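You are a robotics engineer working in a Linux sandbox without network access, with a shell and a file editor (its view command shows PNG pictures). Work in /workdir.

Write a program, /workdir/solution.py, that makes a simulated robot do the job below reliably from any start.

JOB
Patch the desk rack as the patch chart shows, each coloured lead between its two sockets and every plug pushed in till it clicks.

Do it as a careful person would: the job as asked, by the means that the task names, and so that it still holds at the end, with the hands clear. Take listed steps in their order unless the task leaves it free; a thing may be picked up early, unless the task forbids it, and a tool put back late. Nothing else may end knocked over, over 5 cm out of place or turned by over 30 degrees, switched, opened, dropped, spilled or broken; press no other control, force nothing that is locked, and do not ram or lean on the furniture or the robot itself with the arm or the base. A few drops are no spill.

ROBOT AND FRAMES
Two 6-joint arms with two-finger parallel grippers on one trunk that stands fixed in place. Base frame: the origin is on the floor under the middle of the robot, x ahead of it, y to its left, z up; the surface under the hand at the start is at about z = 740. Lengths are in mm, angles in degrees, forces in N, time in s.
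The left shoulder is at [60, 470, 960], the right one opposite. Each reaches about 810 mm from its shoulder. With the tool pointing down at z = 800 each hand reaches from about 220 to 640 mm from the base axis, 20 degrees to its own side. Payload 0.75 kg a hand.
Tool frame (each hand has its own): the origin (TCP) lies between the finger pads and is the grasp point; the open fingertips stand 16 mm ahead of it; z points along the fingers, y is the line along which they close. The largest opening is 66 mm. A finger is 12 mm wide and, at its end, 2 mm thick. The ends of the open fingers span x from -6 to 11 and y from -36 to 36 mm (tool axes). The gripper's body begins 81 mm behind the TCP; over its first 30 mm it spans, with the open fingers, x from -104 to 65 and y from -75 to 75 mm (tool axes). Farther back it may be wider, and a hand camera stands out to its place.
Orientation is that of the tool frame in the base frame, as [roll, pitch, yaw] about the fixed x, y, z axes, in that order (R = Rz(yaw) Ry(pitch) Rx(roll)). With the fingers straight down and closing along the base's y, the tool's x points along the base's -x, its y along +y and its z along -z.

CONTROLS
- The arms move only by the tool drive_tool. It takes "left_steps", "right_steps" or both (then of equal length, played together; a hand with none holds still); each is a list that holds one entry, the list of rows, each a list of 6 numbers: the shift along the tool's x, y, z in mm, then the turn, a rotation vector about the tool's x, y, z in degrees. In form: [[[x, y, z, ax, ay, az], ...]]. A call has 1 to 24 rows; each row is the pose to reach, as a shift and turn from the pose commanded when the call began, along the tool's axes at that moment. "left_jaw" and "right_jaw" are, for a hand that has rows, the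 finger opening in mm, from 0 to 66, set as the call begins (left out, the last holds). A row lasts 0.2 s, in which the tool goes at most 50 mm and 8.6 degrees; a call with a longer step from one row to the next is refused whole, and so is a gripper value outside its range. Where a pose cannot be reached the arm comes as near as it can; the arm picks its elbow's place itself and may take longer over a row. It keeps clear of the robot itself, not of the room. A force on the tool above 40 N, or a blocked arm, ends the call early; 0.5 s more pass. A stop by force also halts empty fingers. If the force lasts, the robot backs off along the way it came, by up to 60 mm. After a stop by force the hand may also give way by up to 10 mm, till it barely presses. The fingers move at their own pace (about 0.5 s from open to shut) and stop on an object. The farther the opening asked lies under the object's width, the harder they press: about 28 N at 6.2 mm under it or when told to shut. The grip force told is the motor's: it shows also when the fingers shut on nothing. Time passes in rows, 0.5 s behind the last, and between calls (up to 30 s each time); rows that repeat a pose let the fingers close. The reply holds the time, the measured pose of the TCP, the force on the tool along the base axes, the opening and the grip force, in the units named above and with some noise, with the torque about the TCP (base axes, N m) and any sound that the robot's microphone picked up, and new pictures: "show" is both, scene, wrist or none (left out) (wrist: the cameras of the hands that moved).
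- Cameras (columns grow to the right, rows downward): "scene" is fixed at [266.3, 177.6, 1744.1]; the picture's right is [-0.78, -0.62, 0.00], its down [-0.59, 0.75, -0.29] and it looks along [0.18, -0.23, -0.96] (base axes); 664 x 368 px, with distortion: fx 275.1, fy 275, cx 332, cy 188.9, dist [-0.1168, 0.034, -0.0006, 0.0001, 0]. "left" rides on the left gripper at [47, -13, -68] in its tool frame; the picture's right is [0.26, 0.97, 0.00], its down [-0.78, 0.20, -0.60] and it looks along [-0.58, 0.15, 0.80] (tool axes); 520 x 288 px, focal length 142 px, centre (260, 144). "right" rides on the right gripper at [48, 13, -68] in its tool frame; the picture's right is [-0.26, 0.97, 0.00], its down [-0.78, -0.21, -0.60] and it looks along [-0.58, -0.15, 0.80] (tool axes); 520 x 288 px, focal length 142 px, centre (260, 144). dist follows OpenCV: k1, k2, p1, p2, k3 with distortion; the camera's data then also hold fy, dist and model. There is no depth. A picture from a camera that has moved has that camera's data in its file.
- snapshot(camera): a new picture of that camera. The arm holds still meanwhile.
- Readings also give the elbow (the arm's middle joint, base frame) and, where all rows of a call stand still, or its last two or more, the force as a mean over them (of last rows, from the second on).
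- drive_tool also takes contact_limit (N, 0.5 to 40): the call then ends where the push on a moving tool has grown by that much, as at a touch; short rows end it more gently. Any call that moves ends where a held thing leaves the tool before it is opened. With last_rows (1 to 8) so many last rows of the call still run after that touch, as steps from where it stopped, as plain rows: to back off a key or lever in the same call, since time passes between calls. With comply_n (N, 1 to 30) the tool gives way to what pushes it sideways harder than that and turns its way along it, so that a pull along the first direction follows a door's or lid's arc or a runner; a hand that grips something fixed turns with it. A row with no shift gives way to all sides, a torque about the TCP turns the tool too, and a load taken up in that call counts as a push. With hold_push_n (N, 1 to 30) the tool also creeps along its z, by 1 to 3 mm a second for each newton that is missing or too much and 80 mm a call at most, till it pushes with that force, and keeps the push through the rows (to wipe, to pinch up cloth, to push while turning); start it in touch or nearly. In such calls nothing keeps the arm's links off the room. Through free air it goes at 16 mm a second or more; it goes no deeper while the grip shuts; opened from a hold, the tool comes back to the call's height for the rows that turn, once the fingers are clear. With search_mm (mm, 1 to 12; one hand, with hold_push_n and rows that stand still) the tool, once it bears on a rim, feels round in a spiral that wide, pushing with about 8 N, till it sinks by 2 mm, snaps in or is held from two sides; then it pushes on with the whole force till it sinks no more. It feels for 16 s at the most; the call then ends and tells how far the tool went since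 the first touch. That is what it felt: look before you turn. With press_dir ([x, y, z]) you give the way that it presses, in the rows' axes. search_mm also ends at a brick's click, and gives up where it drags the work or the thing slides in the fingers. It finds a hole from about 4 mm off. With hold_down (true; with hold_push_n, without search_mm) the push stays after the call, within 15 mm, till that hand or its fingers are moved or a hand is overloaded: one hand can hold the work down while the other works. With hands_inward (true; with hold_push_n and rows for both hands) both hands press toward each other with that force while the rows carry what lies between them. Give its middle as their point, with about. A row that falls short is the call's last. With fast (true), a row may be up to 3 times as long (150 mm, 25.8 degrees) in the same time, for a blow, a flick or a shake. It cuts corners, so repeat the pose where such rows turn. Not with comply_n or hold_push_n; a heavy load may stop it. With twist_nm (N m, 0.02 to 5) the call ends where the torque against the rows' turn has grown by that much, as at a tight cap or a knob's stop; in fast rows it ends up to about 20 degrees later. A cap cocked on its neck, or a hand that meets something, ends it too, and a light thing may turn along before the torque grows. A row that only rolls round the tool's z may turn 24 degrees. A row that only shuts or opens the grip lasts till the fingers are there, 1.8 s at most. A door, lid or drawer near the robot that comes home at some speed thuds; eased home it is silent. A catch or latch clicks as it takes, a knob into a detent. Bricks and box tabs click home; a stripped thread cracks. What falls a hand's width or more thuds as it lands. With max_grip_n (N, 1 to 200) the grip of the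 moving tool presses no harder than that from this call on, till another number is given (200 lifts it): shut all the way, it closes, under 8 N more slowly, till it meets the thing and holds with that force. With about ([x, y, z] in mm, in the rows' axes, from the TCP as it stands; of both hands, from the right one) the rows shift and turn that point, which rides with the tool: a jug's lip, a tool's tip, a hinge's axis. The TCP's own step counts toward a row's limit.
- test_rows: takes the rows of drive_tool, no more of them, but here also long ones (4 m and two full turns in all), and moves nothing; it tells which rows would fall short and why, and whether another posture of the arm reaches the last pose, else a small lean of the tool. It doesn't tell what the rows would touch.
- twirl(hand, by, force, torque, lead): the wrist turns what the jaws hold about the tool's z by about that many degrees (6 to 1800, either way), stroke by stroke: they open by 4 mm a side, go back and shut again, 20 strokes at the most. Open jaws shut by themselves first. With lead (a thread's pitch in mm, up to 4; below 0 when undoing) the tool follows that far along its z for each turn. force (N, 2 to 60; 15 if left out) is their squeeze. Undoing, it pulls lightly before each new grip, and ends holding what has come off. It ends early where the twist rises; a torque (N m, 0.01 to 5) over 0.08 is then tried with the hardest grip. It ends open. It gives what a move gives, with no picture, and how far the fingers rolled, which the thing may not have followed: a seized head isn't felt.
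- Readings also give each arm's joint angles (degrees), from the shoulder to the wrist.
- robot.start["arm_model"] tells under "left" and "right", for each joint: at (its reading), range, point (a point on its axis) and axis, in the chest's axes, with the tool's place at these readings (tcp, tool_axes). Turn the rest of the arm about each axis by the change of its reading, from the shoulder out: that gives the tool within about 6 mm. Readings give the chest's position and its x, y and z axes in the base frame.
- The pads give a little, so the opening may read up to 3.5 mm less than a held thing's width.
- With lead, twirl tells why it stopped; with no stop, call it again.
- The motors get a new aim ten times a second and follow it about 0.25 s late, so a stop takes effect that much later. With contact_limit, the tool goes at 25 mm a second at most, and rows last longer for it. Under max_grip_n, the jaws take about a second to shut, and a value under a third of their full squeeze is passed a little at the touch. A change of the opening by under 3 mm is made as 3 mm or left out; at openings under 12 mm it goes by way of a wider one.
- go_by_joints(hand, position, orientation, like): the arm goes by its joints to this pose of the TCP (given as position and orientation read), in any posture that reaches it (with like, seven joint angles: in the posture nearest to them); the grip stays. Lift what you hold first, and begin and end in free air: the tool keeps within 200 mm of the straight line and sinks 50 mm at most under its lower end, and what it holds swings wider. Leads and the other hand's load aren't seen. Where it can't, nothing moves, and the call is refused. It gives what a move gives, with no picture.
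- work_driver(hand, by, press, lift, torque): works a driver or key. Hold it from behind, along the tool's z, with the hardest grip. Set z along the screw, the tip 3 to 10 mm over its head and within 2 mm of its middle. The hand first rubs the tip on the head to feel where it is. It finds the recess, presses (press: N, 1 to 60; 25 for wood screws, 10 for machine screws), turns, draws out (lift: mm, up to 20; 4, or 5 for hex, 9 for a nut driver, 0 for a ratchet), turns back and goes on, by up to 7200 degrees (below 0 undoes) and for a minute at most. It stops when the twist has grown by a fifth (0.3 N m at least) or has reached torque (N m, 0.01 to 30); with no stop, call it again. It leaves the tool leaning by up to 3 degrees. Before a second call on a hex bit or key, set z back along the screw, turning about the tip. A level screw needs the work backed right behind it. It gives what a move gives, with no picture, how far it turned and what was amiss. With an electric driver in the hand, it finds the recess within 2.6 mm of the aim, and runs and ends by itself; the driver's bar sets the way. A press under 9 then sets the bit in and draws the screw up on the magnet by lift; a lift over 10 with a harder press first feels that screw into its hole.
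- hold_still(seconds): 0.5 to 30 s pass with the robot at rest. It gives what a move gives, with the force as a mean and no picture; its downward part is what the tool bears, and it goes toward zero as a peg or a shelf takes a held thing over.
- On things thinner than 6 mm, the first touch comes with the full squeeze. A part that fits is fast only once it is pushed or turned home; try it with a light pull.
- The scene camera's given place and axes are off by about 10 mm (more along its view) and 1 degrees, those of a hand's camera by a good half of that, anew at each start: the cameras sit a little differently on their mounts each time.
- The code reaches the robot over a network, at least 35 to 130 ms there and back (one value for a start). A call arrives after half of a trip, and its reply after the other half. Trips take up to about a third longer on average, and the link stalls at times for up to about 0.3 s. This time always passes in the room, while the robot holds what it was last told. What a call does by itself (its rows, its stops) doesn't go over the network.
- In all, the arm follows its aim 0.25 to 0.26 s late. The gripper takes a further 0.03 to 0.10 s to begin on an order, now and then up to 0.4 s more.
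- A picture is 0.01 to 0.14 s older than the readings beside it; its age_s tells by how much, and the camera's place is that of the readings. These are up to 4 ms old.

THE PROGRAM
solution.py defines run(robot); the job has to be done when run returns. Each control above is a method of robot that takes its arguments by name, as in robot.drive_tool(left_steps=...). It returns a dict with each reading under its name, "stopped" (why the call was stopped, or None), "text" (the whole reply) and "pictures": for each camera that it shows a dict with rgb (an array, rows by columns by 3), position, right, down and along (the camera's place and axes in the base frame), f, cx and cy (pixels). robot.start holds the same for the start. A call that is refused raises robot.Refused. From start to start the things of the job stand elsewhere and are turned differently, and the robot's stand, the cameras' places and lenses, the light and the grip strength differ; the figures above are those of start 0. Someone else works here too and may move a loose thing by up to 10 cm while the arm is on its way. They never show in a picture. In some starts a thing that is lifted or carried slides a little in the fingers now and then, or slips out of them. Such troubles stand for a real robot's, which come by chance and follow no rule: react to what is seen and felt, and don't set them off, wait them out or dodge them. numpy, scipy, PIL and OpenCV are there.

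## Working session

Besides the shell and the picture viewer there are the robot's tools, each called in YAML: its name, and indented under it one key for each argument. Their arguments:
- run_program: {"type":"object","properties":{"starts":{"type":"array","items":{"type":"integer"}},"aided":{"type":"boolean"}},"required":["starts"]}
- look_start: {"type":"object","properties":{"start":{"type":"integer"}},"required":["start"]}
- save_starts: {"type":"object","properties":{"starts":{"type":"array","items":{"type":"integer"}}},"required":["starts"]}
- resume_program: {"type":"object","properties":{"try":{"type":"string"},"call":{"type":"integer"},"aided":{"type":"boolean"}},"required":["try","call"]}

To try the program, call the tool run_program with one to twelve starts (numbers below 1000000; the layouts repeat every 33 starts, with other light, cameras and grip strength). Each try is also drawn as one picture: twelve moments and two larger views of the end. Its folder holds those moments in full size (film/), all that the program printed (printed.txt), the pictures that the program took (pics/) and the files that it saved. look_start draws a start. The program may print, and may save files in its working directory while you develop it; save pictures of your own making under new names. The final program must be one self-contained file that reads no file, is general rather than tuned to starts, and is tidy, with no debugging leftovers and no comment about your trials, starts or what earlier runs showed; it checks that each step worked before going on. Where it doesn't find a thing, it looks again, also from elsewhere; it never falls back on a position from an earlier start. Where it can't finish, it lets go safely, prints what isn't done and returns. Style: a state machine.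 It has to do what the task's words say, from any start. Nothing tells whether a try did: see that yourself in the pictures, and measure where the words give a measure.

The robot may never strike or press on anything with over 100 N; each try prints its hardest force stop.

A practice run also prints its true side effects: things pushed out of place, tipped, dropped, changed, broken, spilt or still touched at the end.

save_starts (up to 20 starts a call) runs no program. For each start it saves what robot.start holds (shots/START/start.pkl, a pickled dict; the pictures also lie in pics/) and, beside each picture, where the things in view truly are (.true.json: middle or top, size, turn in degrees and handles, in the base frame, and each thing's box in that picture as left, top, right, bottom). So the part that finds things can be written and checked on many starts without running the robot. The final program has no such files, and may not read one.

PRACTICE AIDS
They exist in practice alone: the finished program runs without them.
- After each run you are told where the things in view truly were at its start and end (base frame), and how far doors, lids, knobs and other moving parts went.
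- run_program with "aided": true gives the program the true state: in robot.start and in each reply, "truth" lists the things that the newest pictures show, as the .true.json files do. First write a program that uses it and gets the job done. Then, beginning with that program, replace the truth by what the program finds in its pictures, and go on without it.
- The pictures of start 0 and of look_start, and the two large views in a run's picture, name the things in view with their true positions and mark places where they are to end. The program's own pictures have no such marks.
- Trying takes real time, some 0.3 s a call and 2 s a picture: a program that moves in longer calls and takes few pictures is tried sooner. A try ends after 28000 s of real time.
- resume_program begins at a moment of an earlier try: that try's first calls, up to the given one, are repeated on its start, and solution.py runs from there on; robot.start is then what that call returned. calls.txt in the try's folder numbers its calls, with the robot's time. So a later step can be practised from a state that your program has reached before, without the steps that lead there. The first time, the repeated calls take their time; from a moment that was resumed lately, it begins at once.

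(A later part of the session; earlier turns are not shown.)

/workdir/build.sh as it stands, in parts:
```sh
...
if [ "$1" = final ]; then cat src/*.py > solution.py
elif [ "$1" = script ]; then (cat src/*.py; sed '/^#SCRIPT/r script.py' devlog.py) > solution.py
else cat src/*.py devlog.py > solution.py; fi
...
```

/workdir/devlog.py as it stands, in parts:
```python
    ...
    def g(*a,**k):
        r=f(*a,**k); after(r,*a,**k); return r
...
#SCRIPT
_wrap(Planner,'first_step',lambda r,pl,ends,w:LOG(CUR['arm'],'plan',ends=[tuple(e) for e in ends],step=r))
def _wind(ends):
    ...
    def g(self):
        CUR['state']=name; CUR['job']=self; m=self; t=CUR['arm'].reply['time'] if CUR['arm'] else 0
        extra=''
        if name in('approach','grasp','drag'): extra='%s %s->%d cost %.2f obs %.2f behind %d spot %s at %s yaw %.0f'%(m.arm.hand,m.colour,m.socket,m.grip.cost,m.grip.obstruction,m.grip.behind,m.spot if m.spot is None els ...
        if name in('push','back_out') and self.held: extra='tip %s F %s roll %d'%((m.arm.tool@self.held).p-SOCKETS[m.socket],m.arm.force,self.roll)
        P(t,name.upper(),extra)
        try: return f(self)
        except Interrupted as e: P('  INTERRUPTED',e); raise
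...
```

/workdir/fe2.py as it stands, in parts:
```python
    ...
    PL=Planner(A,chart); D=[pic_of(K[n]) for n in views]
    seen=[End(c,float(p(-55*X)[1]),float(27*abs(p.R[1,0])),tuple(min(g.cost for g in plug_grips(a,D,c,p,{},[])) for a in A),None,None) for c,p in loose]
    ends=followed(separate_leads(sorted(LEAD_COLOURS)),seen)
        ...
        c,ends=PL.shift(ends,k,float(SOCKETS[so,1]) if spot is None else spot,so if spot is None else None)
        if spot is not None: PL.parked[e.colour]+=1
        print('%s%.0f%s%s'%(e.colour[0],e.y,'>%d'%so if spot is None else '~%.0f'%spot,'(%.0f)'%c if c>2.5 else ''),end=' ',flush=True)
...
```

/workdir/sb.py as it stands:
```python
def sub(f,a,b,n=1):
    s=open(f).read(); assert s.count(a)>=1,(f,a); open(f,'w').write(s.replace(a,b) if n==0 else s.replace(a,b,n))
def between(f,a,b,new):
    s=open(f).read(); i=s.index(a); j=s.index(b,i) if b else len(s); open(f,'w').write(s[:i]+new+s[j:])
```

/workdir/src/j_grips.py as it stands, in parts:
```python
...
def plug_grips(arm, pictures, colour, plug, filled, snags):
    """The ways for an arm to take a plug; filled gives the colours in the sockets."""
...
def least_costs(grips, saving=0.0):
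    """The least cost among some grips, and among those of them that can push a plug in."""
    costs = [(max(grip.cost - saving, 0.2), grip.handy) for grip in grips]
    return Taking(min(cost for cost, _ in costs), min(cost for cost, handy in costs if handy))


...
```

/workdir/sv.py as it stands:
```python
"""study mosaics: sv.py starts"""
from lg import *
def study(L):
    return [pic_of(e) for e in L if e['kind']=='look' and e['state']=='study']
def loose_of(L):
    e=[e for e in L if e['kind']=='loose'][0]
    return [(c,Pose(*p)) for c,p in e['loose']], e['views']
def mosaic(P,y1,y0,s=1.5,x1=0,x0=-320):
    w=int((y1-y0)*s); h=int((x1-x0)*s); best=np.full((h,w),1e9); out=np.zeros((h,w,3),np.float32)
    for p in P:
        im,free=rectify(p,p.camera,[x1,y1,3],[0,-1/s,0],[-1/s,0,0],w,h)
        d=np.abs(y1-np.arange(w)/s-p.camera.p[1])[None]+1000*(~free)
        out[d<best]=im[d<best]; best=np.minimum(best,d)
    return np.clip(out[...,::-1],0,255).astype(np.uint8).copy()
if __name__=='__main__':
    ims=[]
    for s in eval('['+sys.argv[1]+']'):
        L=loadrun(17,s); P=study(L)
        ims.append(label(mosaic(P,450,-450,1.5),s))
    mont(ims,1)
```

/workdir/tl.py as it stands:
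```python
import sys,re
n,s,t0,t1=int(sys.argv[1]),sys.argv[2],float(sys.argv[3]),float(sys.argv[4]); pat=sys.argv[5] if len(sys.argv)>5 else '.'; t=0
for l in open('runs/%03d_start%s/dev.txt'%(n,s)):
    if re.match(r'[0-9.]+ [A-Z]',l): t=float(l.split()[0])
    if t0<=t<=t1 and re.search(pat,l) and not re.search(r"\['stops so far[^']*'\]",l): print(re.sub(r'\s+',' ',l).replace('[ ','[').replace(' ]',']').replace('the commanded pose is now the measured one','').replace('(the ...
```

```bash
cd /workdir && python - <<'E'
from sb import *
sub('fe2.py',"tuple(min(g.cost for g in plug_grips(a,D,c,p,{},[])) for a in A)","[least_costs(plug_grips(a,D,c,p,{},[])) for a in A]")
sub('fe2.py',"PL.parked[e.colour]+=1","PL.parked[e.colour].append(spot)")
E
(OMP_NUM_THREADS=1 python fe2.py "25,19,13,28,5,14,23" > tmp/fa.txt 2>&1 &  OMP_NUM_THREADS=1 python fe2.py "0,7,26,29,31,15,27" > tmp/fb.txt 2>&1; wait); cat tmp/fa.txt tmp/fb.txt
```

```text
25 o545,44 [ry=3] w1~-55 w53>6 b-159>9 b-236>5 y299~365(3) r179>1 y365~415 y253~366 r136>2 y366>3 y354>4 g-310~-365 g-268>11 w-55>10(4) g-365>7 [bg=2 bw=2 gw=2] | 85s max 25
19 o567,43 [] y288~416 y244~366 r183>1 r138>2 g-212>11 b-146>5(3) b-128>9 w-65~-105 w-11>6 g-250>7 w-105>10 y366>3 y354>4 [bg=2 bw=2 gw=2] | 20s max 7
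13 o575,5 [bg=3] b-103~-43 g-239~-101 b-156~-231 b-43>9 g-286>11 g-132>7 y343~432 y287~366 r170>1 r132>2 w16~-122 w67>6 b-231>5 w-122>10(4) y366>3 y354>4 [bg=2 bw=2 gw=2] | 96s max 31
28 o574,0 [bg=3] b-124~-64 g-250~-127 b-182~-231 b-64>9 g-300>11 g-132>7 y282~416 y235~366 r168>1 r132>2 w-6~-122 w46>6 b-231>5 w-122>10(4) y366>3 y354>4 [bg=2 bw=2 gw=2] | 74s max 22
5 o527,-19 [] w27~-55 w80>6 b-112>5 b-128>9 y280~416 y228~366 r193>1 r137>2 y366>3 y354>4 w-55~-105 g-288>11 g-234>7 w-105>10 [bg=2 bw=2 gw=2] | 16s max 5
14 o559,-20 [] b-76>9 w-19~-55 w33>6 b-121>5 y339~432 y290~366 r168>1 r132>2 g-276>11 w-55~-105 g-225>7 w-105>10(4) y366>3 y354>4 [bg=2 bw=2 gw=2] | 15s max 6
23 o564,-63 [] w-17~-55 w32>6 b-177>9 b-116>5 w-55>10 g-301>11 g-370>7 y340~416 y287~365 r193>1 r141>2 y365>3 y354>4 [bg=2 bw=2 gw=2] | 12s max 5
0 o561,-44 [] y275~416 y226~366 r163>1 r132>2 w-34~-55 w12>6 b-193>9 b-116>5 y366>3 y354>4 g-323~-432 g-271>11 w-55>10 g-432>7 [bg=2 bw=2 gw=2] | 19s max 7
7 o553,35 [] y306~432 y257~366 r143>1 r132>2 b-153>5(3) b-128>9 g-335~-365 g-284>11 w-1>6 w-60>10 g-365>7 y366>3 y354>4 [bg=2 bw=2 gw=2] | 20s max 7
26 o561,-9 [] y310~415 y261~365 r127>1 r132>2 y365>3 y354>4 w-12~-55 w41>6 g-265~-365 g-219>11 b-155>9 b-106>5 w-55>10 g-365>7 [bg=2 bw=2 gw=2] | 18s max 6
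29 o554,-14 [] y312~416 y262~366 r121>2 r69>1 w-22~-55 w27>6 b-169>9 b-117>5 y366>3 y354>4 g-306~-365 g-258>11 w-55>10 g-365>7 [bg=2 bw=2 gw=2] | 17s max 6
31 o535,-31 [] b-149>9 b-106>5 y294~416 y241~366 r164>1 r132>2 g-292~-366 g-244>11 w-6>6 w-60>10 g-366>7 y366>3 y354>4 [bg=2 bw=2 gw=2] | 13s max 6
15 o511,-125 [rw=3] w-54~-114 r69~-57 w-114~-143 w-2~-93 y314~432 y266~366 r-57~33 r120>2 r66>1 w-93~155 w-115~105 b-163>9 b-236>5 g-287~-255 g-338>11 g-255>7 w105>6 w155>10 y366>3 y354>4 [bg=2 bw=2 gw=2] | 139s max 41
27 o570,-26 [bw=3] b-139~-199 w-23~-146 g-332~-416 g-283~-366 b-199~-299 w25>6 w-146>10 y328~416 y278~366 r130>2 r80>1 b-299>9 b-91>5 g-366>11 g-416>7 y366>3 y354>4 [bg=2 bw=2 gw=2] | 130s max 27
```

run_program:
  starts: [25,19,35,36,42,43,44,45,49,50,51,53]
  aided: true

```text
start 25: the program crashed; ended at 1124 s after 414 calls; force stops 0; side effects: none; picture: runs/020_start25/film.png
truly, at the start (base frame, mm): red patch lead middle [340.0, 244.0, 745.0]; red patch plug middle [466.0, 210.0, 748.0], turned -115.0 degrees; red patch plug middle [437.0, 170.0, 747.0], turned -114.0 degrees; yellow patch lead middle [341.0, 267.0, 745.0]; yellow patch plug middle [441.0, 345.0, 747.0], turned -64.0 degrees; yellow patch plug middle [462.0, 299.0, 747.0], turned -63.0 degrees; blue patch lead middle [355.0, -176.0, 748.0]; blue patch plug middle [468.0, -116.0, 748.0], turned -74.0 degrees; blue patch plug middle [482.0, -172.0, 747.0], turned -75.0 degrees; white patch lead middle [315.0, 68.0, 744.0]; white patch plug middle [438.0, 94.0, 747.0], turned -90.0 degrees; white patch plug middle [438.0, 42.0, 747.0], turned -90.0 degrees; green patch lead middle [376.0, -186.0, 744.0]; green patch plug middle [492.0, -237.0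, 747.0], turned -126.0 degrees; green patch plug middle [462.0, -279.0, 747.0], turned -125.0 degrees
truly, at the end (base frame, mm): red patch lead middle [413.0, 317.0, 764.0]; red patch plug middle [537.0, 350.0, 774.0], turned -90.0 degrees; red patch plug middle [537.0, 284.0, 774.0], turned -90.0 degrees; yellow patch lead middle [414.0, 178.0, 760.0]; yellow patch plug middle [537.0, 216.0, 774.0], turned -90.0 degrees; yellow patch plug middle [537.0, 140.0, 774.0], turned -90.0 degrees; blue patch lead middle [444.0, -40.0, 769.0]; blue patch plug middle [536.0, -135.0, 774.0], turned -91.0 degrees; blue patch plug middle [537.0, 89.0, 774.0], turned -88.0 degrees; white patch lead middle [413.0, 7.0, 751.0]; white patch plug middle [537.0, 40.0, 773.0], turned -89.0 degrees; white patch plug middle [522.0, -77.0, 749.0], turned -129.0 degrees; green patch lead middle [438.0, -139.0, 766.0]; green patch plug middle [537.0, -269.0, 774.0], turned -92.0 degrees; green patch plug middle [537.0, -10.0, 774.0], turned -89.0 degrees
Not done or not confirmed: white plug in socket 11
Traceback (most recent call last):
  File "solution.py", line 2433, in run
    P('cpu',_time.process_time()-t); pickle.dump(LOGS,open('log.pkl','wb'))
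                                     ~~~~~~~~~~~^^^^^^^^^^^^^^^^^^^^^^^^^^^
_pickle.PicklingError: Can't pickle <class '<run_path>.Taking'>: import of module '<run_path>' failed

start 19: the program crashed; ended at 922 s after 365 calls; force stops 0; side effects: none; picture: runs/020_start19/film.png
truly, at the start (base frame, mm): red patch lead middle [368.0, 255.0, 744.0]; red patch plug middle [488.0, 213.0, 747.0], turned -121.0 degrees; red patch plug middle [461.0, 169.0, 747.0], turned -121.0 degrees; yellow patch lead middle [267.0, 344.0, 743.0]; yellow patch plug middle [392.0, 319.0, 747.0], turned -113.0 degrees; yellow patch plug middle [370.0, 273.0, 747.0], turned -112.0 degrees; blue patch lead middle [328.0, -130.0, 748.0]; blue patch plug middle [454.0, -103.0, 747.0], turned 108.0 degrees; blue patch plug middle [432.0, -143.0, 748.0], turned 72.0 degrees; white patch lead middle [353.0, -45.0, 746.0]; white patch plug middle [445.0, 36.0, 747.0], turned -65.0 degrees; white patch plug middle [484.0, -19.0, 747.0], turned -68.0 degrees; green patch lead middle [301.0, -198.0, 744.0]; green patch plug middle [424.0, -172.0, 747.0], turned -90.0 degrees; green patch plug middle [424.0, -224.0, 747.0], turned -90.0 degrees
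truly, at the end (base frame, mm): red patch lead middle [414.0, 315.0, 760.0]; red patch plug middle [537.0, 350.0, 774.0], turned -90.0 degrees; red patch plug middle [537.0, 284.0, 774.0], turned -90.0 degrees; yellow patch lead middle [424.0, 168.0, 763.0]; yellow patch plug middle [537.0, 140.0, 774.0], turned -90.0 degrees; yellow patch plug middle [537.0, 216.0, 774.0], turned -89.0 degrees; blue patch lead middle [426.0, -23.0, 762.0]; blue patch plug middle [537.0, 89.0, 774.0], turned -89.0 degrees; blue patch plug middle [537.0, -135.0, 774.0], turned -91.0 degrees; white patch lead middle [429.0, -82.0, 767.0]; white patch plug middle [537.0, 39.0, 774.0], turned -88.0 degrees; white patch plug middle [537.0, -204.0, 774.0], turned -91.0 degrees; green patch lead middle [438.0, -139.0, 766.0]; green patch plug middle [537.0, -269.0, 774.0], turned -92.0 degrees; green patch plug middle [537.0, -11.0, 774.0], turned -88.0 degrees
All leads are patched.
Traceback (most recent call last):
  File "solution.py", line 2433, in run
    P('cpu',_time.process_time()-t); pickle.dump(LOGS,open('log.pkl','wb'))
                                     ~~~~~~~~~~~^^^^^^^^^^^^^^^^^^^^^^^^^^^
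_pickle.PicklingError: Can't pickle <class '<run_path>.Taking'>: import of module '<run_path>' failed

start 35: the program crashed; ended at 800 s after 323 calls; force stops 0; side effects: none; picture: runs/020_start35/film.png
truly, at the start (base frame, mm): red patch lead middle [346.0, 143.0, 744.0]; red patch plug middle [469.0, 117.0, 747.0], turned -114.0 degrees; red patch plug middle [448.0, 69.0, 747.0], turned -113.0 degrees; yellow patch lead middle [293.0, 222.0, 746.0]; yellow patch plug middle [412.0, 267.0, 747.0], turned -81.0 degrees; yellow patch plug middle [420.0, 212.0, 747.0], turned -84.0 degrees; blue patch lead middle [353.0, -221.0, 747.0]; blue patch plug middle [479.0, -222.0, 747.0], turned -102.0 degrees; blue patch plug middle [470.0, -265.0, 747.0], turned -99.0 degrees; white patch lead middle [364.0, -173.0, 744.0]; white patch plug middle [467.0, -106.0, 747.0], turned -69.0 degrees; white patch plug middle [491.0, -151.0, 747.0], turned -69.0 degrees; green patch lead middle [367.0, -355.0, 744.0]; green patch plug middle [489.0, -324.0, 747.0], turned -87.0 degrees; green patch plug middle [492.0, -375.0, 747.0], turned -87.0 degrees
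truly, at the end (base frame, mm): red patch lead middle [413.0, 215.0, 763.0]; red patch plug middle [537.0, 250.0, 774.0], turned -90.0 degrees; red patch plug middle [537.0, 184.0, 774.0], turned -90.0 degrees; yellow patch lead middle [423.0, 74.0, 763.0]; yellow patch plug middle [536.0, 41.0, 774.0], turned -91.0 degrees; yellow patch plug middle [537.0, 116.0, 774.0], turned -90.0 degrees; blue patch lead middle [425.0, -124.0, 763.0]; blue patch plug middle [537.0, -11.0, 774.0], turned -88.0 degrees; blue patch plug middle [537.0, -235.0, 774.0], turned -91.0 degrees; white patch lead middle [428.0, -179.0, 764.0]; white patch plug middle [537.0, -61.0, 774.0], turned -89.0 degrees; white patch plug middle [536.0, -303.0, 774.0], turned -92.0 degrees; green patch lead middle [438.0, -239.0, 766.0]; green patch plug middle [537.0, -369.0, 774.0], turned -91.0 degrees; green patch plug middle [537.0, -111.0, 774.0], turned -89.0 degrees
All leads are patched.
Traceback (most recent call last):
  File "solution.py", line 2433, in run
    P('cpu',_time.process_time()-t); pickle.dump(LOGS,open('log.pkl','wb'))
                                     ~~~~~~~~~~~^^^^^^^^^^^^^^^^^^^^^^^^^^^
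_pickle.PicklingError: Can't pickle <class '<run_path>.Taking'>: import of module '<run_path>' failed

start 36: the program crashed; ended at 856 s after 339 calls; force stops 0; side effects: none; picture: runs/020_start36/film.png
truly, at the start (base frame, mm): red patch lead middle [353.0, 80.0, 744.0]; red patch plug middle [483.0, 88.0, 747.0], turned -98.0 degrees; red patch plug middle [467.0, 39.0, 747.0], turned -96.0 degrees; yellow patch lead middle [350.0, 98.0, 747.0]; yellow patch plug middle [431.0, 194.0, 747.0], turned -52.0 degrees; yellow patch plug middle [464.0, 155.0, 748.0], turned -53.0 degrees; blue patch lead middle [341.0, -190.0, 744.0]; blue patch plug middle [466.0, -208.0, 747.0], turned -110.0 degrees; blue patch plug middle [448.0, -257.0, 747.0], turned -110.0 degrees; white patch lead middle [343.0, -31.0, 744.0]; white patch plug middle [470.0, -31.0, 747.0], turned -102.0 degrees; white patch plug middle [459.0, -82.0, 747.0], turned -101.0 degrees; green patch lead middle [287.0, -396.0, 743.0]; green patch plug middle [408.0, -358.0, 747.0], turned -85.0 degrees; green patch plug middle [413.0, -410.0, 747.0], turned -84.0 degrees
truly, at the end (base frame, mm): red patch lead middle [413.0, 166.0, 762.0]; red patch plug middle [537.0, 200.0, 774.0], turned -90.0 degrees; red patch plug middle [537.0, 134.0, 774.0], turned -90.0 degrees; yellow patch lead middle [425.0, 18.0, 760.0]; yellow patch plug middle [537.0, -10.0, 774.0], turned -90.0 degrees; yellow patch plug middle [537.0, 65.0, 774.0], turned -89.0 degrees; blue patch lead middle [427.0, -173.0, 759.0]; blue patch plug middle [537.0, -61.0, 774.0], turned -89.0 degrees; blue patch plug middle [537.0, -285.0, 774.0], turned -91.0 degrees; white patch lead middle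 [435.0, -233.0, 769.0]; white patch plug middle [537.0, -354.0, 774.0], turned -91.0 degrees; white patch plug middle [537.0, -110.0, 774.0], turned -89.0 degrees; green patch lead middle [432.0, -291.0, 767.0]; green patch plug middle [536.0, -161.0, 774.0], turned -88.0 degrees; green patch plug middle [537.0, -419.0, 774.0], turned -92.0 degrees
All leads are patched.
Traceback (most recent call last):
  File "solution.py", line 2433, in run
    P('cpu',_time.process_time()-t); pickle.dump(LOGS,open('log.pkl','wb'))
                                     ~~~~~~~~~~~^^^^^^^^^^^^^^^^^^^^^^^^^^^
_pickle.PicklingError: Can't pickle <class '<run_path>.Taking'>: import of module '<run_path>' failed

start 42: the program crashed; ended at 940 s after 365 calls; force stops 0; side effects: none; picture: runs/020_start42/film.png
truly, at the start (base frame, mm): red patch lead middle [295.0, 104.0, 744.0]; red patch plug middle [400.0, 167.0, 747.0], turned -71.0 degrees; red patch plug middle [423.0, 122.0, 747.0], turned -71.0 degrees; yellow patch lead middle [297.0, 256.0, 744.0]; yellow patch plug middle [390.0, 341.0, 747.0], turned -59.0 degrees; yellow patch plug middle [416.0, 296.0, 747.0], turned -59.0 degrees; blue patch lead middle [275.0, -91.0, 744.0]; blue patch plug middle [392.0, -38.0, 747.0], turned -78.0 degrees; blue patch plug middle [398.0, -91.0, 747.0], turned -75.0 degrees; white patch lead middle [291.0, 43.0, 746.0]; white patch plug middle [412.0, 79.0, 747.0], turned -86.0 degrees; white patch plug middle [418.0, 20.0, 747.0], turned -88.0 degrees; green patch lead middle [296.0, -229.0, 748.0]; green patch plug middle [421.0, -205.0, 747.0], turned 107.0 degrees; green patch plug middle [400.0, -246.0, 748.0], turned 72.0 degrees
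truly, at the end (base frame, mm): red patch lead middle [363.0, 315.0, 764.0]; red patch plug middle [487.0, 350.0, 774.0], turned -90.0 degrees; red patch plug middle [487.0, 284.0, 774.0], turned -90.0 degrees; yellow patch lead middle [374.0, 169.0, 762.0]; yellow patch plug middle [487.0, 141.0, 774.0], turned -91.0 degrees; yellow patch plug middle [487.0, 216.0, 774.0], turned -89.0 degrees; blue patch lead middle [376.0, -27.0, 762.0]; blue patch plug middle [487.0, 89.0, 774.0], turned -88.0 degrees; blue patch plug middle [487.0, -135.0, 774.0], turned -91.0 degrees; white patch lead middle [379.0, -78.0, 763.0]; white patch plug middle [487.0, 39.0, 774.0], turned -89.0 degrees; white patch plug middle [487.0, -203.0, 774.0], turned -92.0 degrees; green patch lead middle [410.0, -131.0, 768.0]; green patch plug middle [486.0, -269.0, 774.0], turned 87.0 degrees; green patch plug middle [486.0, -11.0, 774.0], turned 93.0 degrees
All leads are patched.
Traceback (most recent call last):
  File "solution.py", line 2433, in run
    P('cpu',_time.process_time()-t); pickle.dump(LOGS,open('log.pkl','wb'))
                                     ~~~~~~~~~~~^^^^^^^^^^^^^^^^^^^^^^^^^^^
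_pickle.PicklingError: Can't pickle <class '<run_path>.Taking'>: import of module '<run_path>' failed

start 43: the program crashed; ended at 890 s after 351 calls; force stops 0; side effects: none; picture: runs/020_start43/film.png
truly, at the start (base frame, mm): red patch lead middle [326.0, 111.0, 746.0]; red patch plug middle [454.0, 114.0, 747.0], turned -100.0 degrees; red patch plug middle [441.0, 52.0, 748.0], turned -106.0 degrees; yellow patch lead middle [284.0, 296.0, 743.0]; yellow patch plug middle [410.0, 295.0, 747.0], turned -102.0 degrees; yellow patch plug middle [399.0, 244.0, 747.0], turned -102.0 degrees; blue patch lead middle [284.0, -142.0, 743.0]; blue patch plug middle [408.0, -119.0, 747.0], turned -92.0 degrees; blue patch plug middle [407.0, -171.0, 747.0], turned -92.0 degrees; white patch lead middle [358.0, 12.0, 744.0]; white patch plug middle [481.0, -14.0, 747.0], turned -114.0 degrees; white patch plug middle [461.0, -61.0, 747.0], turned -113.0 degrees; green patch lead middle [334.0, -225.0, 744.0]; green patch plug middle [464.0, -231.0, 747.0], turned -118.0 degrees; green patch plug middle [439.0, -277.0, 747.0], turned -117.0 degrees
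truly, at the end (base frame, mm): red patch lead middle [422.0, 267.0, 763.0]; red patch plug middle [537.0, 234.0, 774.0], turned -90.0 degrees; red patch plug middle [536.0, 299.0, 774.0], turned -89.0 degrees; yellow patch lead middle [423.0, 124.0, 763.0]; yellow patch plug middle [537.0, 91.0, 774.0], turned -91.0 degrees; yellow patch plug middle [536.0, 165.0, 774.0], turned -89.0 degrees; blue patch lead middle [425.0, -74.0, 764.0]; blue patch plug middle [537.0, 39.0, 774.0], turned -88.0 degrees; blue patch plug middle [537.0, -185.0, 774.0], turned -92.0 degrees; white patch lead middle [429.0, -130.0, 763.0]; white patch plug middle [536.0, -11.0, 774.0], turned -88.0 degrees; white patch plug middle [537.0, -254.0, 774.0], turned -90.0 degrees; green patch lead middle [439.0, -190.0, 772.0]; green patch plug middle [537.0, -319.0, 774.0], turned -92.0 degrees; green patch plug middle [537.0, -60.0, 774.0], turned -90.0 degrees
All leads are patched.
Traceback (most recent call last):
  File "solution.py", line 2433, in run
    P('cpu',_time.process_time()-t); pickle.dump(LOGS,open('log.pkl','wb'))
                                     ~~~~~~~~~~~^^^^^^^^^^^^^^^^^^^^^^^^^^^
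_pickle.PicklingError: Can't pickle <class '<run_path>.Taking'>: import of module '<run_path>' failed

start 44: the program crashed; ended at 1285 s after 488 calls; force stops 0; side effects: none; picture: runs/020_start44/film.png
truly, at the start (base frame, mm): red patch lead middle [328.0, 109.0, 744.0]; red patch plug middle [454.0, 113.0, 747.0], turned -100.0 degrees; red patch plug middle [445.0, 61.0, 747.0], turned -100.0 degrees; yellow patch lead middle [363.0, 359.0, 744.0]; yellow patch plug middle [487.0, 337.0, 747.0], turned -112.0 degrees; yellow patch plug middle [468.0, 288.0, 747.0], turned -112.0 degrees; blue patch lead middle [350.0, -260.0, 750.0]; blue patch plug middle [321.0, -131.0, 747.0], turned -1.0 degrees; blue patch plug middle [442.0, -151.0, 748.0], turned -30.0 degrees; white patch lead middle [333.0, -8.0, 744.0]; white patch plug middle [459.0, -5.0, 747.0], turned -100.0 degrees; white patch plug middle [450.0, -56.0, 747.0], turned -100.0 degrees; green patch lead middle [342.0, -246.0, 744.0]; green patch plug middle [471.0, -229.0, 747.0], turned -94.0 degrees; green patch plug middle [459.0, -281.0, 747.0], turned -92.0 degrees
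truly, at the end (base frame, mm): red patch lead middle [422.0, 267.0, 763.0]; red patch plug middle [537.0, 234.0, 774.0], turned -90.0 degrees; red patch plug middle [537.0, 300.0, 774.0], turned -90.0 degrees; yellow patch lead middle [325.0, 422.0, 744.0]; yellow patch plug middle [422.0, 517.0, 747.0], turned -64.0 degrees; yellow patch plug middle [466.0, 362.0, 747.0], turned -104.0 degrees; blue patch lead middle [426.0, -76.0, 761.0]; blue patch plug middle [537.0, 39.0, 774.0], turned -88.0 degrees; blue patch plug middle [537.0, -185.0, 774.0], turned -91.0 degrees; white patch lead middle [429.0, -131.0, 762.0]; white patch plug middle [537.0, -11.0, 774.0], turned -88.0 degrees; white patch plug middle [537.0, -254.0, 774.0], turned -90.0 degrees; green patch lead middle [439.0, -188.0, 766.0]; green patch plug middle [537.0, -319.0, 774.0], turned -91.0 degrees; green patch plug middle [537.0, -60.0, 774.0], turned -89.0 degrees
Not done or not confirmed: yellow plug in socket 4, yellow plug in socket 5
Traceback (most recent call last):
  File "solution.py", line 2433, in run
    P('cpu',_time.process_time()-t); pickle.dump(LOGS,open('log.pkl','wb'))
                                     ~~~~~~~~~~~^^^^^^^^^^^^^^^^^^^^^^^^^^^
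_pickle.PicklingError: Can't pickle <class '<run_path>.Taking'>: import of module '<run_path>' failed

start 45: the program crashed; ended at 973 s after 370 calls; force stops 0; side effects: none; picture: runs/020_start45/film.png
truly, at the start (base frame, mm): red patch lead middle [301.0, 207.0, 744.0]; red patch plug middle [427.0, 194.0, 747.0], turned -108.0 degrees; red patch plug middle [411.0, 144.0, 747.0], turned -108.0 degrees; yellow patch lead middle [286.0, 324.0, 744.0]; yellow patch plug middle [412.0, 332.0, 747.0], turned -98.0 degrees; yellow patch plug middle [405.0, 281.0, 747.0], turned -98.0 degrees; blue patch lead middle [293.0, -105.0, 744.0]; blue patch plug middle [415.0, -73.0, 747.0], turned -87.0 degrees; blue patch plug middle [418.0, -125.0, 747.0], turned -87.0 degrees; white patch lead middle [301.0, 33.0, 744.0]; white patch plug middle [426.0, 56.0, 747.0], turned -91.0 degrees; white patch plug middle [424.0, 4.0, 747.0], turned -91.0 degrees; green patch lead middle [297.0, -228.0, 744.0]; green patch plug middle [422.0, -212.0, 747.0], turned -94.0 degrees; green patch plug middle [418.0, -264.0, 747.0], turned -94.0 degrees
truly, at the end (base frame, mm): red patch lead middle [363.0, 265.0, 764.0]; red patch plug middle [487.0, 300.0, 774.0], turned -90.0 degrees; red patch plug middle [487.0, 234.0, 774.0], turned -90.0 degrees; yellow patch lead middle [373.0, 123.0, 763.0]; yellow patch plug middle [486.0, 91.0, 774.0], turned -91.0 degrees; yellow patch plug middle [487.0, 166.0, 774.0], turned -90.0 degrees; blue patch lead middle [379.0, -90.0, 761.0]; blue patch plug middle [486.0, 39.0, 773.0], turned -88.0 degrees; blue patch plug middle [487.0, -186.0, 774.0], turned -91.0 degrees; white patch lead middle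 [378.0, -130.0, 764.0]; white patch plug middle [487.0, -11.0, 774.0], turned -89.0 degrees; white patch plug middle [487.0, -253.0, 774.0], turned -91.0 degrees; green patch lead middle [391.0, -187.0, 771.0]; green patch plug middle [487.0, -319.0, 774.0], turned -92.0 degrees; green patch plug middle [487.0, -61.0, 774.0], turned -88.0 degrees
All leads are patched.
Traceback (most recent call last):
  File "solution.py", line 2433, in run
    P('cpu',_time.process_time()-t); pickle.dump(LOGS,open('log.pkl','wb'))
                                     ~~~~~~~~~~~^^^^^^^^^^^^^^^^^^^^^^^^^^^
_pickle.PicklingError: Can't pickle <class '<run_path>.Taking'>: import of module '<run_path>' failed

start 49: the program crashed; ended at 675 s after 425 calls; force stops 0; side effects: none; picture: runs/020_start49/film.png
truly, at the start (base frame, mm): red patch lead middle [328.0, 190.0, 744.0]; red patch plug middle [452.0, 174.0, 747.0], turned -109.0 degrees; red patch plug middle [438.0, 130.0, 747.0], turned -106.0 degrees; yellow patch lead middle [359.0, 209.0, 747.0]; yellow patch plug middle [445.0, 304.0, 747.0], turned -53.0 degrees; yellow patch plug middle [479.0, 250.0, 747.0], turned -58.0 degrees; blue patch lead middle [326.0, -70.0, 744.0]; blue patch plug middle [457.0, -112.0, 747.0], turned -117.0 degrees; blue patch plug middle [408.0, -153.0, 747.0], turned -119.0 degrees; white patch lead middle [302.0, -42.0, 746.0]; white patch plug middle [383.0, 44.0, 747.0], turned -61.0 degrees; white patch plug middle [436.0, -6.0, 747.0], turned -66.0 degrees; green patch lead middle [361.0, -373.0, 744.0]; green patch plug middle [473.0, -314.0, 747.0], turned -75.0 degrees; green patch plug middle [487.0, -364.0, 747.0], turned -74.0 degrees
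truly, at the end (base frame, mm): red patch lead middle [304.0, 194.0, 744.0]; red patch plug middle [422.0, 249.0, 748.0], turned -77.0 degrees; red patch plug middle [435.0, 161.0, 747.0], turned -94.0 degrees; yellow patch lead middle [341.0, 293.0, 746.0]; yellow patch plug middle [446.0, 395.0, 747.0], turned -56.0 degrees; yellow patch plug middle [466.0, 276.0, 747.0], turned -77.0 degrees; blue patch lead middle [326.0, -70.0, 744.0]; blue patch plug middle [457.0, -112.0, 747.0], turned -117.0 degrees; blue patch plug middle [408.0, -153.0, 747.0], turned -119.0 degrees; white patch lead middle [302.0, -42.0, 746.0]; white patch plug middle [383.0, 44.0, 747.0], turned -61.0 degrees; white patch plug middle [436.0, -6.0, 747.0], turned -66.0 degrees; green patch lead middle [361.0, -373.0, 744.0]; green patch plug middle [473.0, -314.0, 747.0], turned -75.0 degrees; green patch plug middle [487.0, -364.0, 747.0], turned -74.0 degrees
Not done or not confirmed: red plug in socket 2, red plug in socket 3, yellow plug in socket 4, yellow plug in socket 5, blue plug in socket 6, white 
Traceback (most recent call last):
  File "solution.py", line 2433, in run
    P('cpu',_time.process_time()-t); pickle.dump(LOGS,open('log.pkl','wb'))
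                                     ~~~~~~~~~~~^^^^^^^^^^^^^^^^^^^^^^^^^^^
_pickle.PicklingError: Can't pickle <class '<run_path>.Taking'>: import of module '<run_path>' failed

start 50: the program crashed; ended at 899 s after 351 calls; force stops 0; side effects: none; picture: runs/020_start50/film.png
truly, at the start (base frame, mm): red patch lead middle [292.0, 71.0, 744.0]; red patch plug middle [418.0, 64.0, 747.0], turned -105.0 degrees; red patch plug middle [405.0, 14.0, 747.0], turned -105.0 degrees; yellow patch lead middle [248.0, 195.0, 744.0]; yellow patch plug middle [369.0, 231.0, 747.0], turned -85.0 degrees; yellow patch plug middle [374.0, 179.0, 747.0], turned -85.0 degrees; blue patch lead middle [292.0, -156.0, 744.0]; blue patch plug middle [420.0, -201.0, 747.0], turned -119.0 degrees; blue patch plug middle [371.0, -246.0, 747.0], turned -123.0 degrees; white patch lead middle [310.0, -178.0, 750.0]; white patch plug middle [356.0, -62.0, 747.0], turned -36.0 degrees; white patch plug middle [428.0, -108.0, 748.0], turned -50.0 degrees; green patch lead middle [311.0, -327.0, 744.0]; green patch plug middle [437.0, -321.0, 747.0], turned -99.0 degrees; green patch plug middle [429.0, -372.0, 747.0], turned -99.0 degrees
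truly, at the end (base frame, mm): red patch lead middle [372.0, 217.0, 763.0]; red patch plug middle [487.0, 184.0, 774.0], turned -90.0 degrees; red patch plug middle [486.0, 249.0, 774.0], turned -89.0 degrees; yellow patch lead middle [373.0, 73.0, 763.0]; yellow patch plug middle [486.0, 41.0, 774.0], turned -91.0 degrees; yellow patch plug middle [487.0, 115.0, 774.0], turned -89.0 degrees; blue patch lead middle [377.0, -124.0, 758.0]; blue patch plug middle [486.0, -11.0, 774.0], turned -88.0 degrees; blue patch plug middle [487.0, -235.0, 774.0], turned -91.0 degrees; white patch lead middle [388.0, -189.0, 776.0]; white patch plug middle [487.0, -303.0, 774.0], turned -92.0 degrees; white patch plug middle [486.0, -61.0, 774.0], turned -88.0 degrees; green patch lead middle [384.0, -239.0, 762.0]; green patch plug middle [487.0, -111.0, 774.0], turned -88.0 degrees; green patch plug middle [487.0, -369.0, 774.0], turned -92.0 degrees
All leads are patched.
Traceback (most recent call last):
  File "solution.py", line 2433, in run
    P('cpu',_time.process_time()-t); pickle.dump(LOGS,open('log.pkl','wb'))
                                     ~~~~~~~~~~~^^^^^^^^^^^^^^^^^^^^^^^^^^^
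_pickle.PicklingError: Can't pickle <class '<run_path>.Taking'>: import of module '<run_path>' failed

start 51: the program crashed; ended at 905 s after 358 calls; force stops 0; side effects: none; picture: runs/020_start51/film.png
truly, at the start (base frame, mm): red patch lead middle [287.0, 173.0, 744.0]; red patch plug middle [412.0, 141.0, 747.0], turned -116.0 degrees; red patch plug middle [384.0, 95.0, 747.0], turned -117.0 degrees; yellow patch lead middle [365.0, 233.0, 744.0]; yellow patch plug middle [467.0, 279.0, 747.0], turned -61.0 degrees; yellow patch plug middle [492.0, 233.0, 747.0], turned -61.0 degrees; blue patch lead middle [339.0, -124.0, 744.0]; blue patch plug middle [461.0, -88.0, 747.0], turned -85.0 degrees; blue patch plug middle [465.0, -140.0, 747.0], turned -85.0 degrees; white patch lead middle [360.0, 72.0, 744.0]; white patch plug middle [486.0, 66.0, 747.0], turned -105.0 degrees; white patch plug middle [473.0, 16.0, 747.0], turned -104.0 degrees; green patch lead middle [327.0, -352.0, 744.0]; green patch plug middle [431.0, -281.0, 747.0], turned -67.0 degrees; green patch plug middle [451.0, -328.0, 747.0], turned -67.0 degrees
truly, at the end (base frame, mm): red patch lead middle [413.0, 261.0, 764.0]; red patch plug middle [537.0, 300.0, 774.0], turned -90.0 degrees; red patch plug middle [537.0, 234.0, 774.0], turned -90.0 degrees; yellow patch lead middle [434.0, 156.0, 767.0]; yellow patch plug middle [537.0, 91.0, 774.0], turned -91.0 degrees; yellow patch plug middle [537.0, 166.0, 774.0], turned -89.0 degrees; blue patch lead middle [425.0, -77.0, 778.0]; blue patch plug middle [537.0, 39.0, 774.0], turned -88.0 degrees; blue patch plug middle [537.0, -185.0, 774.0], turned -91.0 degrees; white patch lead middle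 [438.0, -130.0, 770.0]; white patch plug middle [537.0, -253.0, 774.0], turned -91.0 degrees; white patch plug middle [537.0, -11.0, 774.0], turned -88.0 degrees; green patch lead middle [436.0, -191.0, 772.0]; green patch plug middle [537.0, -319.0, 774.0], turned -91.0 degrees; green patch plug middle [537.0, -61.0, 774.0], turned -89.0 degrees
All leads are patched.
Traceback (most recent call last):
  File "solution.py", line 2433, in run
    P('cpu',_time.process_time()-t); pickle.dump(LOGS,open('log.pkl','wb'))
                                     ~~~~~~~~~~~^^^^^^^^^^^^^^^^^^^^^^^^^^^
_pickle.PicklingError: Can't pickle <class '<run_path>.Taking'>: import of module '<run_path>' failed

start 53: the program crashed; ended at 756 s after 298 calls; force stops 0; side effects: none; picture: runs/020_start53/film.png
truly, at the start (base frame, mm): red patch lead middle [292.0, 122.0, 747.0]; red patch plug middle [394.0, 146.0, 748.0], turned 113.0 degrees; red patch plug middle [417.0, 103.0, 747.0], turned 75.0 degrees; yellow patch lead middle [331.0, 239.0, 744.0]; yellow patch plug middle [431.0, 317.0, 747.0], turned -64.0 degrees; yellow patch plug middle [454.0, 270.0, 747.0], turned -64.0 degrees; blue patch lead middle [342.0, -78.0, 744.0]; blue patch plug middle [458.0, -121.0, 747.0], turned -124.0 degrees; blue patch plug middle [433.0, -168.0, 747.0], turned -122.0 degrees; white patch lead middle [339.0, 9.0, 746.0]; white patch plug middle [467.0, -6.0, 747.0], turned -108.0 degrees; white patch plug middle [444.0, -61.0, 747.0], turned -112.0 degrees; green patch lead middle [340.0, -307.0, 744.0]; green patch plug middle [452.0, -247.0, 747.0], turned -74.0 degrees; green patch plug middle [466.0, -297.0, 747.0], turned -74.0 degrees
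truly, at the end (base frame, mm): red patch lead middle [420.0, 262.0, 771.0]; red patch plug middle [537.0, 300.0, 774.0], turned 91.0 degrees; red patch plug middle [537.0, 234.0, 774.0], turned 90.0 degrees; yellow patch lead middle [424.0, 121.0, 763.0]; yellow patch plug middle [537.0, 90.0, 774.0], turned -91.0 degrees; yellow patch plug middle [537.0, 166.0, 774.0], turned -90.0 degrees; blue patch lead middle [425.0, -74.0, 761.0]; blue patch plug middle [537.0, 39.0, 774.0], turned -88.0 degrees; blue patch plug middle [536.0, -185.0, 774.0], turned -92.0 degrees; white patch lead middle [429.0, -130.0, 762.0]; white patch plug middle [537.0, -11.0, 774.0], turned -89.0 degrees; white patch plug middle [537.0, -254.0, 774.0], turned -91.0 degrees; green patch lead middle [432.0, -189.0, 766.0]; green patch plug middle [537.0, -61.0, 774.0], turned -88.0 degrees; green patch plug middle [537.0, -319.0, 774.0], turned -92.0 degrees
All leads are patched.
Traceback (most recent call last):
  File "solution.py", line 2433, in run
    P('cpu',_time.process_time()-t); pickle.dump(LOGS,open('log.pkl','wb'))
                                     ~~~~~~~~~~~^^^^^^^^^^^^^^^^^^^^^^^^^^^
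_pickle.PicklingError: Can't pickle <class '<run_path>.Taking'>: import of module '<run_path>' failed
```

```bash
cd /workdir && python - <<'E'
from sb import *
sub('devlog.py',"ends=[tuple(e) for e in ends]","ends=[tuple(e._replace(taking=e.taking and [tuple(t) for t in e.taking])) for e in ends]")
E
python od.py 20; ls runs/020_start49 runs/020_start49/pics | head -20; python tl.py 20 49 130 420 '^[0-9]|FAIL|INTERR|plan|loose|!' | cut -c1-180 | head -70
```

```text
start19 t917 _pickle.PicklingError: Can't pickle <cla
     y282~416 y240/-50~366 r182>1 r142/-48>2 g-213>11 b-149~-102 b-112~24 b25>5 b-134/-51>9 w-21>6 w-49>10 D:g-298 g-423>7 y364>3 y346/51>4
start25 t1118 _pickle.PicklingError: Can't pickle <cla
     w2~-55 w48!slip@203 w51>6 b-160>9 b-216>5 y299!slip@456 y295~365 r193>1 r145/-49~222 y263~122 r213>2 y355/34>3 y104>4 g-310/-35~-365 g-285>11 w-63!in@913~-63 w-75!in@961~-74!room@979 g-374>7
start35 t795 _pickle.PicklingError: Can't pickle <cla
     y325~432 y278~366 r183>1 r147/-50>2 b-159>5 b-144/-57>9 g-316~-365 g-266>11 w-36>6 w-85>10 y367>3 y348/53>4 g-374>7
start36 t851 _pickle.PicklingError: Can't pickle <cla
     y295/38~416 y279~366 r201>1 r166/-40>2 w83~155 b-142>9 w33~105 b-97>5 g-301>11 g-212/34>7 w105>6 w141/37>10 y364>3 y348/51>4
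start42 t935 _pickle.PicklingError: Can't pickle <cla
     y294~416 y270~366 r122>1 r144/-50>2 w-18~-55 w40>6 b-86>5 b-108/-42>9 g-282~-365 w-66>10 g-315>11 g-353/-48!slip@674 g-359/-50!in@711~-359 g-296/-109>7 y364>3 y344/51>4
start43 t884 _pickle.PicklingError: Can't pickle <cla
     y308~416 y258/-36~366 r127>2 r81/-51>1 w3>6 g-261~-365 g-219>11 b-161>9 b-101!in@559~-100 b-101>5 w-63>10 g-372>7 y365>3 y347/50>4
start44 t1279 _pickle.PicklingError: Can't pickle <cla
     y351!down@146 y352!down@183 y352!down@219 D:y351 y374!down@296 y374!down@331 y374~416 y303~366 r125>2 r90/-48>1 w8>6 g-271~-365 g-219>11 b-148/89>5 b-111/-41>9 w-74>10 g-380>7 y366!down@961 y419!down@988 y419!down@1014 y366!down@1041 y419!down@1066 D:y419 y434!down@1122 y434!down@1148 y434!down@1174 D:y434 y522!down@1235
start45 t966 _pickle.PicklingError: Can't pickle <cla
     y344~432 y297~366 r209>1 r169/-41>2 w66~155 w21~105 b-63>5 g-200>11 b-95/-39>9 g-280/42>7 w161>6 D:w60/54!shut@671 D:w54/45 D:w10/44 w-75>10 y366>3 y349/52>4
start49 t674 _pickle.PicklingError: Can't pickle <cla
     y306/37~416 y257~366 D:r350 y286~365 D:r349 y401/43~416 y287~366 D:r352!reach@435
start50 t892 _pickle.PicklingError: Can't pickle <cla
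     y289~416 y249~366 r128>2 r92/-46>1 b-178/-33>9 D:b-110 w43/75~155 b-7/46>5 g-310>11 g-253>7 w150>6 w156/44>10 y367>3 y348/51>4
start51 t900 _pickle.PicklingError: Can't pickle <cla
     y282~416 y271~366 w29>6 r158>1 w95~-54 r114/-89>2 b-84>5 b-107/-43>9 g-324~-432 g-279>11 w-51/-54>10 g-426>7 y367>3 y355/63>4
start53 t750 _pickle.PicklingError: Can't pickle <cla
     y322~415 y292~365 r151>1 r258/-47>2 w9>6 b-151>9 b-119>5 g-291>11 g-224>7 y365>3 y335/48>4 w-93>10
runs/020_start49:
calls.txt
dev.txt
film
film.png
log.pkl
pics
printed.txt
solution.py

runs/020_start49/pics:
000_left.json
000_left.png
000_right.json
000_right.png
000_scene.json
000_scene.png
007_left.json
007_left.png
009_left.json
130.4 LAY_DOWN 
141.1 WITHDRAW 
144.2 SURVEY 
 loose [31, 32] r(-63,240,-8) r(-80,127,-17) y(-42,444,32) y(-20,255,-1) b(-112,-161,-28) b(-62,-120,-27) w(-81,21,22) w(-137,76,29) g(-30,-343,16) g(-44,-294,15) 
 plan [] 20.2 y256~366 r247>1 r143>2 w1~-55 w49>6 y256>3 y415>4 b-135>9 b-95>5 w1>10 g-309>11 g-359>7 
148.5 APPROACH left yellow->3 cost 0.21 obs 0.00 behind 42 spot 366 at [-20.32 255.34] yaw -1 
162.2 GRASP left yellow->3 cost 0.57 obs 0.35 behind 42 spot 366 at [-20.28 253.82] yaw -3 
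172.1 LIFT 
175.3 LAY_DOWN 
185.7 WITHDRAW 
188.8 SURVEY 
 loose [37, 38] r(-76,376,26) r(-84,120,-36) y(-45,430,13) y(-20,411,12) b(-112,-162,-29) b(-63,-120,-27) w(-81,21,22) w(-137,76,29) g(-30,-343,17) g(-44,-293,16) 
 plan [] 18.6 r351>1 r152>2 w0~-55 w49>6 y400>3 y418>4 b-135>9 b-94>5 w0>10 g-309>11 g-358>7 
192.9 APPROACH left red->1 cost 0.08 obs 0.00 behind 42 spot None at [-76.42 375.52] yaw 26 
205.3 DRAG left red->1 cost 7.58 obs 7.50 behind 42 spot None at [-77.51 374.48] yaw 26 
222.2 WITHDRAW 
226.8 SURVEY 
 loose [41, 42] r(-69,271,13) r(-77,144,-10) y(-71,437,40) y(-30,302,16) b(-113,-162,-29) b(-62,-118,-26) w(-81,22,22) w(-138,77,30) g(-31,-343,16) g(-44,-294,15) 
 plan [] 20.8 y286~365 r258>1 r153>2 w1~-55 w49>6 y286>3 y402>4 b-135>9 b-94>5 w1>10 g-308>11 g-358>7 
231.7 APPROACH left yellow->3 cost 0.04 obs 0.00 behind 42 spot 365 at [-29.7 301.57] yaw 16 
245.2 GRASP left yellow->3 cost 0.04 obs 0.00 behind 42 spot 365 at [-29.93 301.58] yaw 16 
255.0 LIFT 
258.2 LAY_DOWN 
268.5 WITHDRAW 
271.5 SURVEY 
 loose [47, 48] r(-78,375,28) r(-79,133,-31) y(-65,425,12) y(-21,380,10) b(-112,-161,-28) b(-62,-119,-27) w(-81,22,22) w(-137,76,29) g(-44,-293,17) g(-30,-344,15) 
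 plan [] 17.7 r349>1 r162>2 w1~-55 w50>6 y371>3 y414>4 b-135>9 b-94>5 w1>10 g-308>11 g-358>7 
275.6 APPROACH left red->1 cost 0.07 obs 0.00 behind 42 spot None at [-78.42 375.14] yaw 28 
288.0 DRAG left red->1 cost 7.57 obs 7.50 behind 42 spot None at [-79.04 374.17] yaw 27 
305.7 WITHDRAW 
310.3 SURVEY 
 loose [51, 52] r(-75,157,-2) r(-72,267,15) y(-85,438,42) y(-33,300,17) b(-112,-162,-28) b(-63,-120,-29) w(-137,75,29) w(-81,21,22) g(-31,-342,17) g(-44,-293,16) 
 plan [] 28.3 y401~416 y283~366 r253>1 r159>2 w0~-55 w48>6 y283>3 y401>4 b-136>9 b-94>5 w0>10 g-309>11 g-359>7 
315.0 APPROACH left yellow->3 cost 0.22 obs 0.00 behind 42 spot 416 at [-85.1 437.89] yaw 42 
329.4 GRASP left yellow->3 cost 0.22 obs 0.00 behind 42 spot 416 at [-85.86 438.27] yaw 43 
339.8 LIFT 
343.0 LAY_DOWN 
353.5 WITHDRAW 
356.7 SURVEY 
 loose [57, 58] r(-73,257,-9) r(-76,149,-14) y(-37,439,25) y(-26,291,3) b(-61,-120,-27) b(-112,-162,-29) w(-137,75,29) w(-81,21,22) g(-44,-294,15) g(-30,-342,17) 
 plan [] 25.8 y288~366 r266>1 r163>2 w1~-55 w48>6 y288>3 y415>4 b-136>9 b-95>5 w1>10 g-308>11 g-359>7 
361.0 APPROACH left yellow->3 cost 0.22 obs 0.00 behind 42 spot 366 at [-26.12 290.79] yaw 3 
374.4 GRASP left yellow->3 cost 0.22 obs 0.00 behind 42 spot 366 at [-25.64 290.31] yaw 3 
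384.3 LIFT 
387.5 LAY_DOWN 
397.8 WITHDRAW 
400.8 SURVEY 
 loose [63, 64] r(-77,372,21) r(-80,140,-32) y(-39,431,10) y(-19,380,7) b(-112,-161,-28) b(-63,-120,-28) w(-81,21,22) w(-137,75,29) g(-44,-293,16) g(-31,-342,17) 
 plan [] 17.7 r353>1 r169>2 w0~-55 w49>6 y373>3 y422>4 b-136>9 b-95>5 w0>10 g-308>11 g-358>7 
404.9 APPROACH left red->1 cost 0.12 obs 0.00 behind 42 spot None at [-76.68 372.29] yaw 21 
417.0 DRAG left red->1 cost 6.50 obs 6.40 behind 42 spot None at [-77.72 373.4] yaw 23 
```

```bash
cd /workdir && python tl.py 20 49 0 131 'marks|plan|loose|GRASP' | cut -c1-180; python tl.py 20 49 417 480 | cut -c1-220 | head -24; tail -8 runs/020_start49/dev.txt | cut -c1-200; cat mont.py; ls runs/020_start49/pics/*.png | xargs -n1 basename | tr '\n' ' '; head -40 runs/020_start49/calls.txt | cut -c1-120 | tail -8
```

```text
 loose [15, 16] r(-67,170,-23) r(-79,129,-17) y(-78,338,36) y(-43,281,32) b(-113,-161,-28) b(-63,-120,-27) w(-81,22,22) w(-137,76,29) g(-44,-293,16) g(-29,-345,14) 
 marks red yellow [[0, 0], [1, 1]] 
 marks yellow blue [[0, 0], [1, 1]] 
 marks yellow white [[0, 0], [1, 1]] 
 marks blue white [[0, 0], [1, 1]] 
 loose [25, 26] r(-66,171,-21) r(-78,129,-16) y(-42,280,31) y(-77,338,36) b(-112,-161,-29) b(-62,-119,-26) w(-81,21,21) w(-137,76,30) g(-30,-343,16) g(-44,-293,16) 
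 plan [] 20.3 y306~416 y252~366 r191>1 r144>2 w1~-55 w49>6 y252>3 y306>4 b-135>9 b-95>5 w1>10 g-309>11 g-358>7 
116.9 GRASP left yellow->3 cost 0.21 obs 0.00 behind 42 spot 416 at [-77.99 338.7] yaw 37 
417.0 DRAG left red->1 cost 6.50 obs 6.40 behind 42 spot None at [-77.72 373.4] yaw 23 
 cable_grip (array([-188.31, 333.25, 14.76]), np.float64(7.597061871658324)) 
 way_out [-23.29 -86.93 0.] 
435.0 WITHDRAW 
 INTERRUPTED out of reach 
 FAIL withdraw ended early: out of reach 
437.6 RECOVER 
437.6 WITHDRAW 
 INTERRUPTED out of reach 
 FAIL withdraw ended early: out of reach 
438.4 RECOVER 
438.4 WITHDRAW 
 INTERRUPTED out of reach 
 FAIL withdraw ended early: out of reach 
439.2 RECOVER 
439.2 WITHDRAW 
 INTERRUPTED out of reach 
 FAIL withdraw ended early: out of reach 
440.1 RECOVER 
440.1 WITHDRAW 
 INTERRUPTED out of reach 
 FAIL withdraw ended early: out of reach 
440.9 RECOVER 
440.9 WITHDRAW 
673.5 WITHDRAW 
  INTERRUPTED out of reach
  FAIL withdraw ended early: out of reach
674.3 RECOVER 
674.3 WITHDRAW 
  INTERRUPTED out of reach
  FAIL withdraw ended early: out of reach
cpu 111.75284343700001
import sys,cv2,numpy as np
def mont(ims,cols,s=1.0,out='tmp/m.png',interp=cv2.INTER_CUBIC):
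    ims=[cv2.resize(i,None,fx=s,fy=s,interpolation=interp) for i in ims]
    h=max(i.shape[0] for i in ims);w=max(i.shape[1] for i in ims)
    rows=(len(ims)+cols-1)//cols
    M=np.zeros((rows*h,cols*w,3),np.uint8)
    for k,i in enumerate(ims):
        M[k//cols*h:k//cols*h+i.shape[0],k%cols*w:k%cols*w+i.shape[1]]=i
    cv2.imwrite(out,M)
if __name__=='__main__':
    mont([cv2.imread(f) for f in sys.argv[4:]],int(sys.argv[2]),float(sys.argv[3]),sys.argv[1])
000_left.png 000_right.png 000_scene.png 007_left.png 009_left.png 010_left.png 012_left.png 013_right.png 015_right.png 016_right.png 018_right.png 019_left.png 021_left.png 022_right.png 024_right.png 025_left.png 027_right.png 028_left.png 030_left.png 031_left.png 032_left.png 035_right.png 037_right.png 038_right.png 039_right.png 042_left.png 044_right.png 045_left.png 047_left.png 051_left.png 053_left.png 062_left.png 063_right.png 064_left.png 066_left.png 069_left.png 072_left.png 080_left.png 082_right.png 083_left.png 085_left.png 093_left.png 095_right.png 096_left.png 098_left.png 101_left.png 103_left.png 111_left.png 113_right.png 114_left.png 115_left.png 124_left.png 125_right.png 126_left.png 128_left.png 131_left.png 133_left.png 141_left.png 142_right.png 143_left.png 145_left.png 148_left.png 150_left.png 158_left.png 159_right.png 160_left.png 162_left.png 33 122.7 s drive_tool
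34 124.4 s drive_tool
35 125.2 s drive_tool
36 127.2 s drive_tool
37 130.4 s drive_tool
38 133.4 s drive_tool
39 136.6 s drive_tool
40 137.8 s drive_tool
```

```bash
cd /workdir && python mont.py tmp/m.png 3 1 runs/020_start49/pics/{030,031,047,053,062,069,072,080,083}_left.png; tail -3 runs/020_start49/calls.txt; sed -n '160,170p' runs/020_start49/calls.txt; ls runs/020_start49/film
```

```text
423 673.5 s drive_tool
424 674.3 s drive_tool
425 675.1 s drive_tool
160 459.6 s drive_tool
161 460.4 s drive_tool
162 461.2 s drive_tool
163 462.0 s drive_tool
164 462.8 s drive_tool
165 463.6 s drive_tool
166 464.4 s drive_tool
167 465.2 s drive_tool
168 466.1 s drive_tool
169 466.9 s drive_tool
170 467.7 s drive_tool
00_0s.png
01_25s.png
02_53s.png
03_83s.png
04_124s.png
05_172s.png
06_230s.png
07_292s.png
08_374s.png
09_463s.png
10_570s.png
11_675s.png
```

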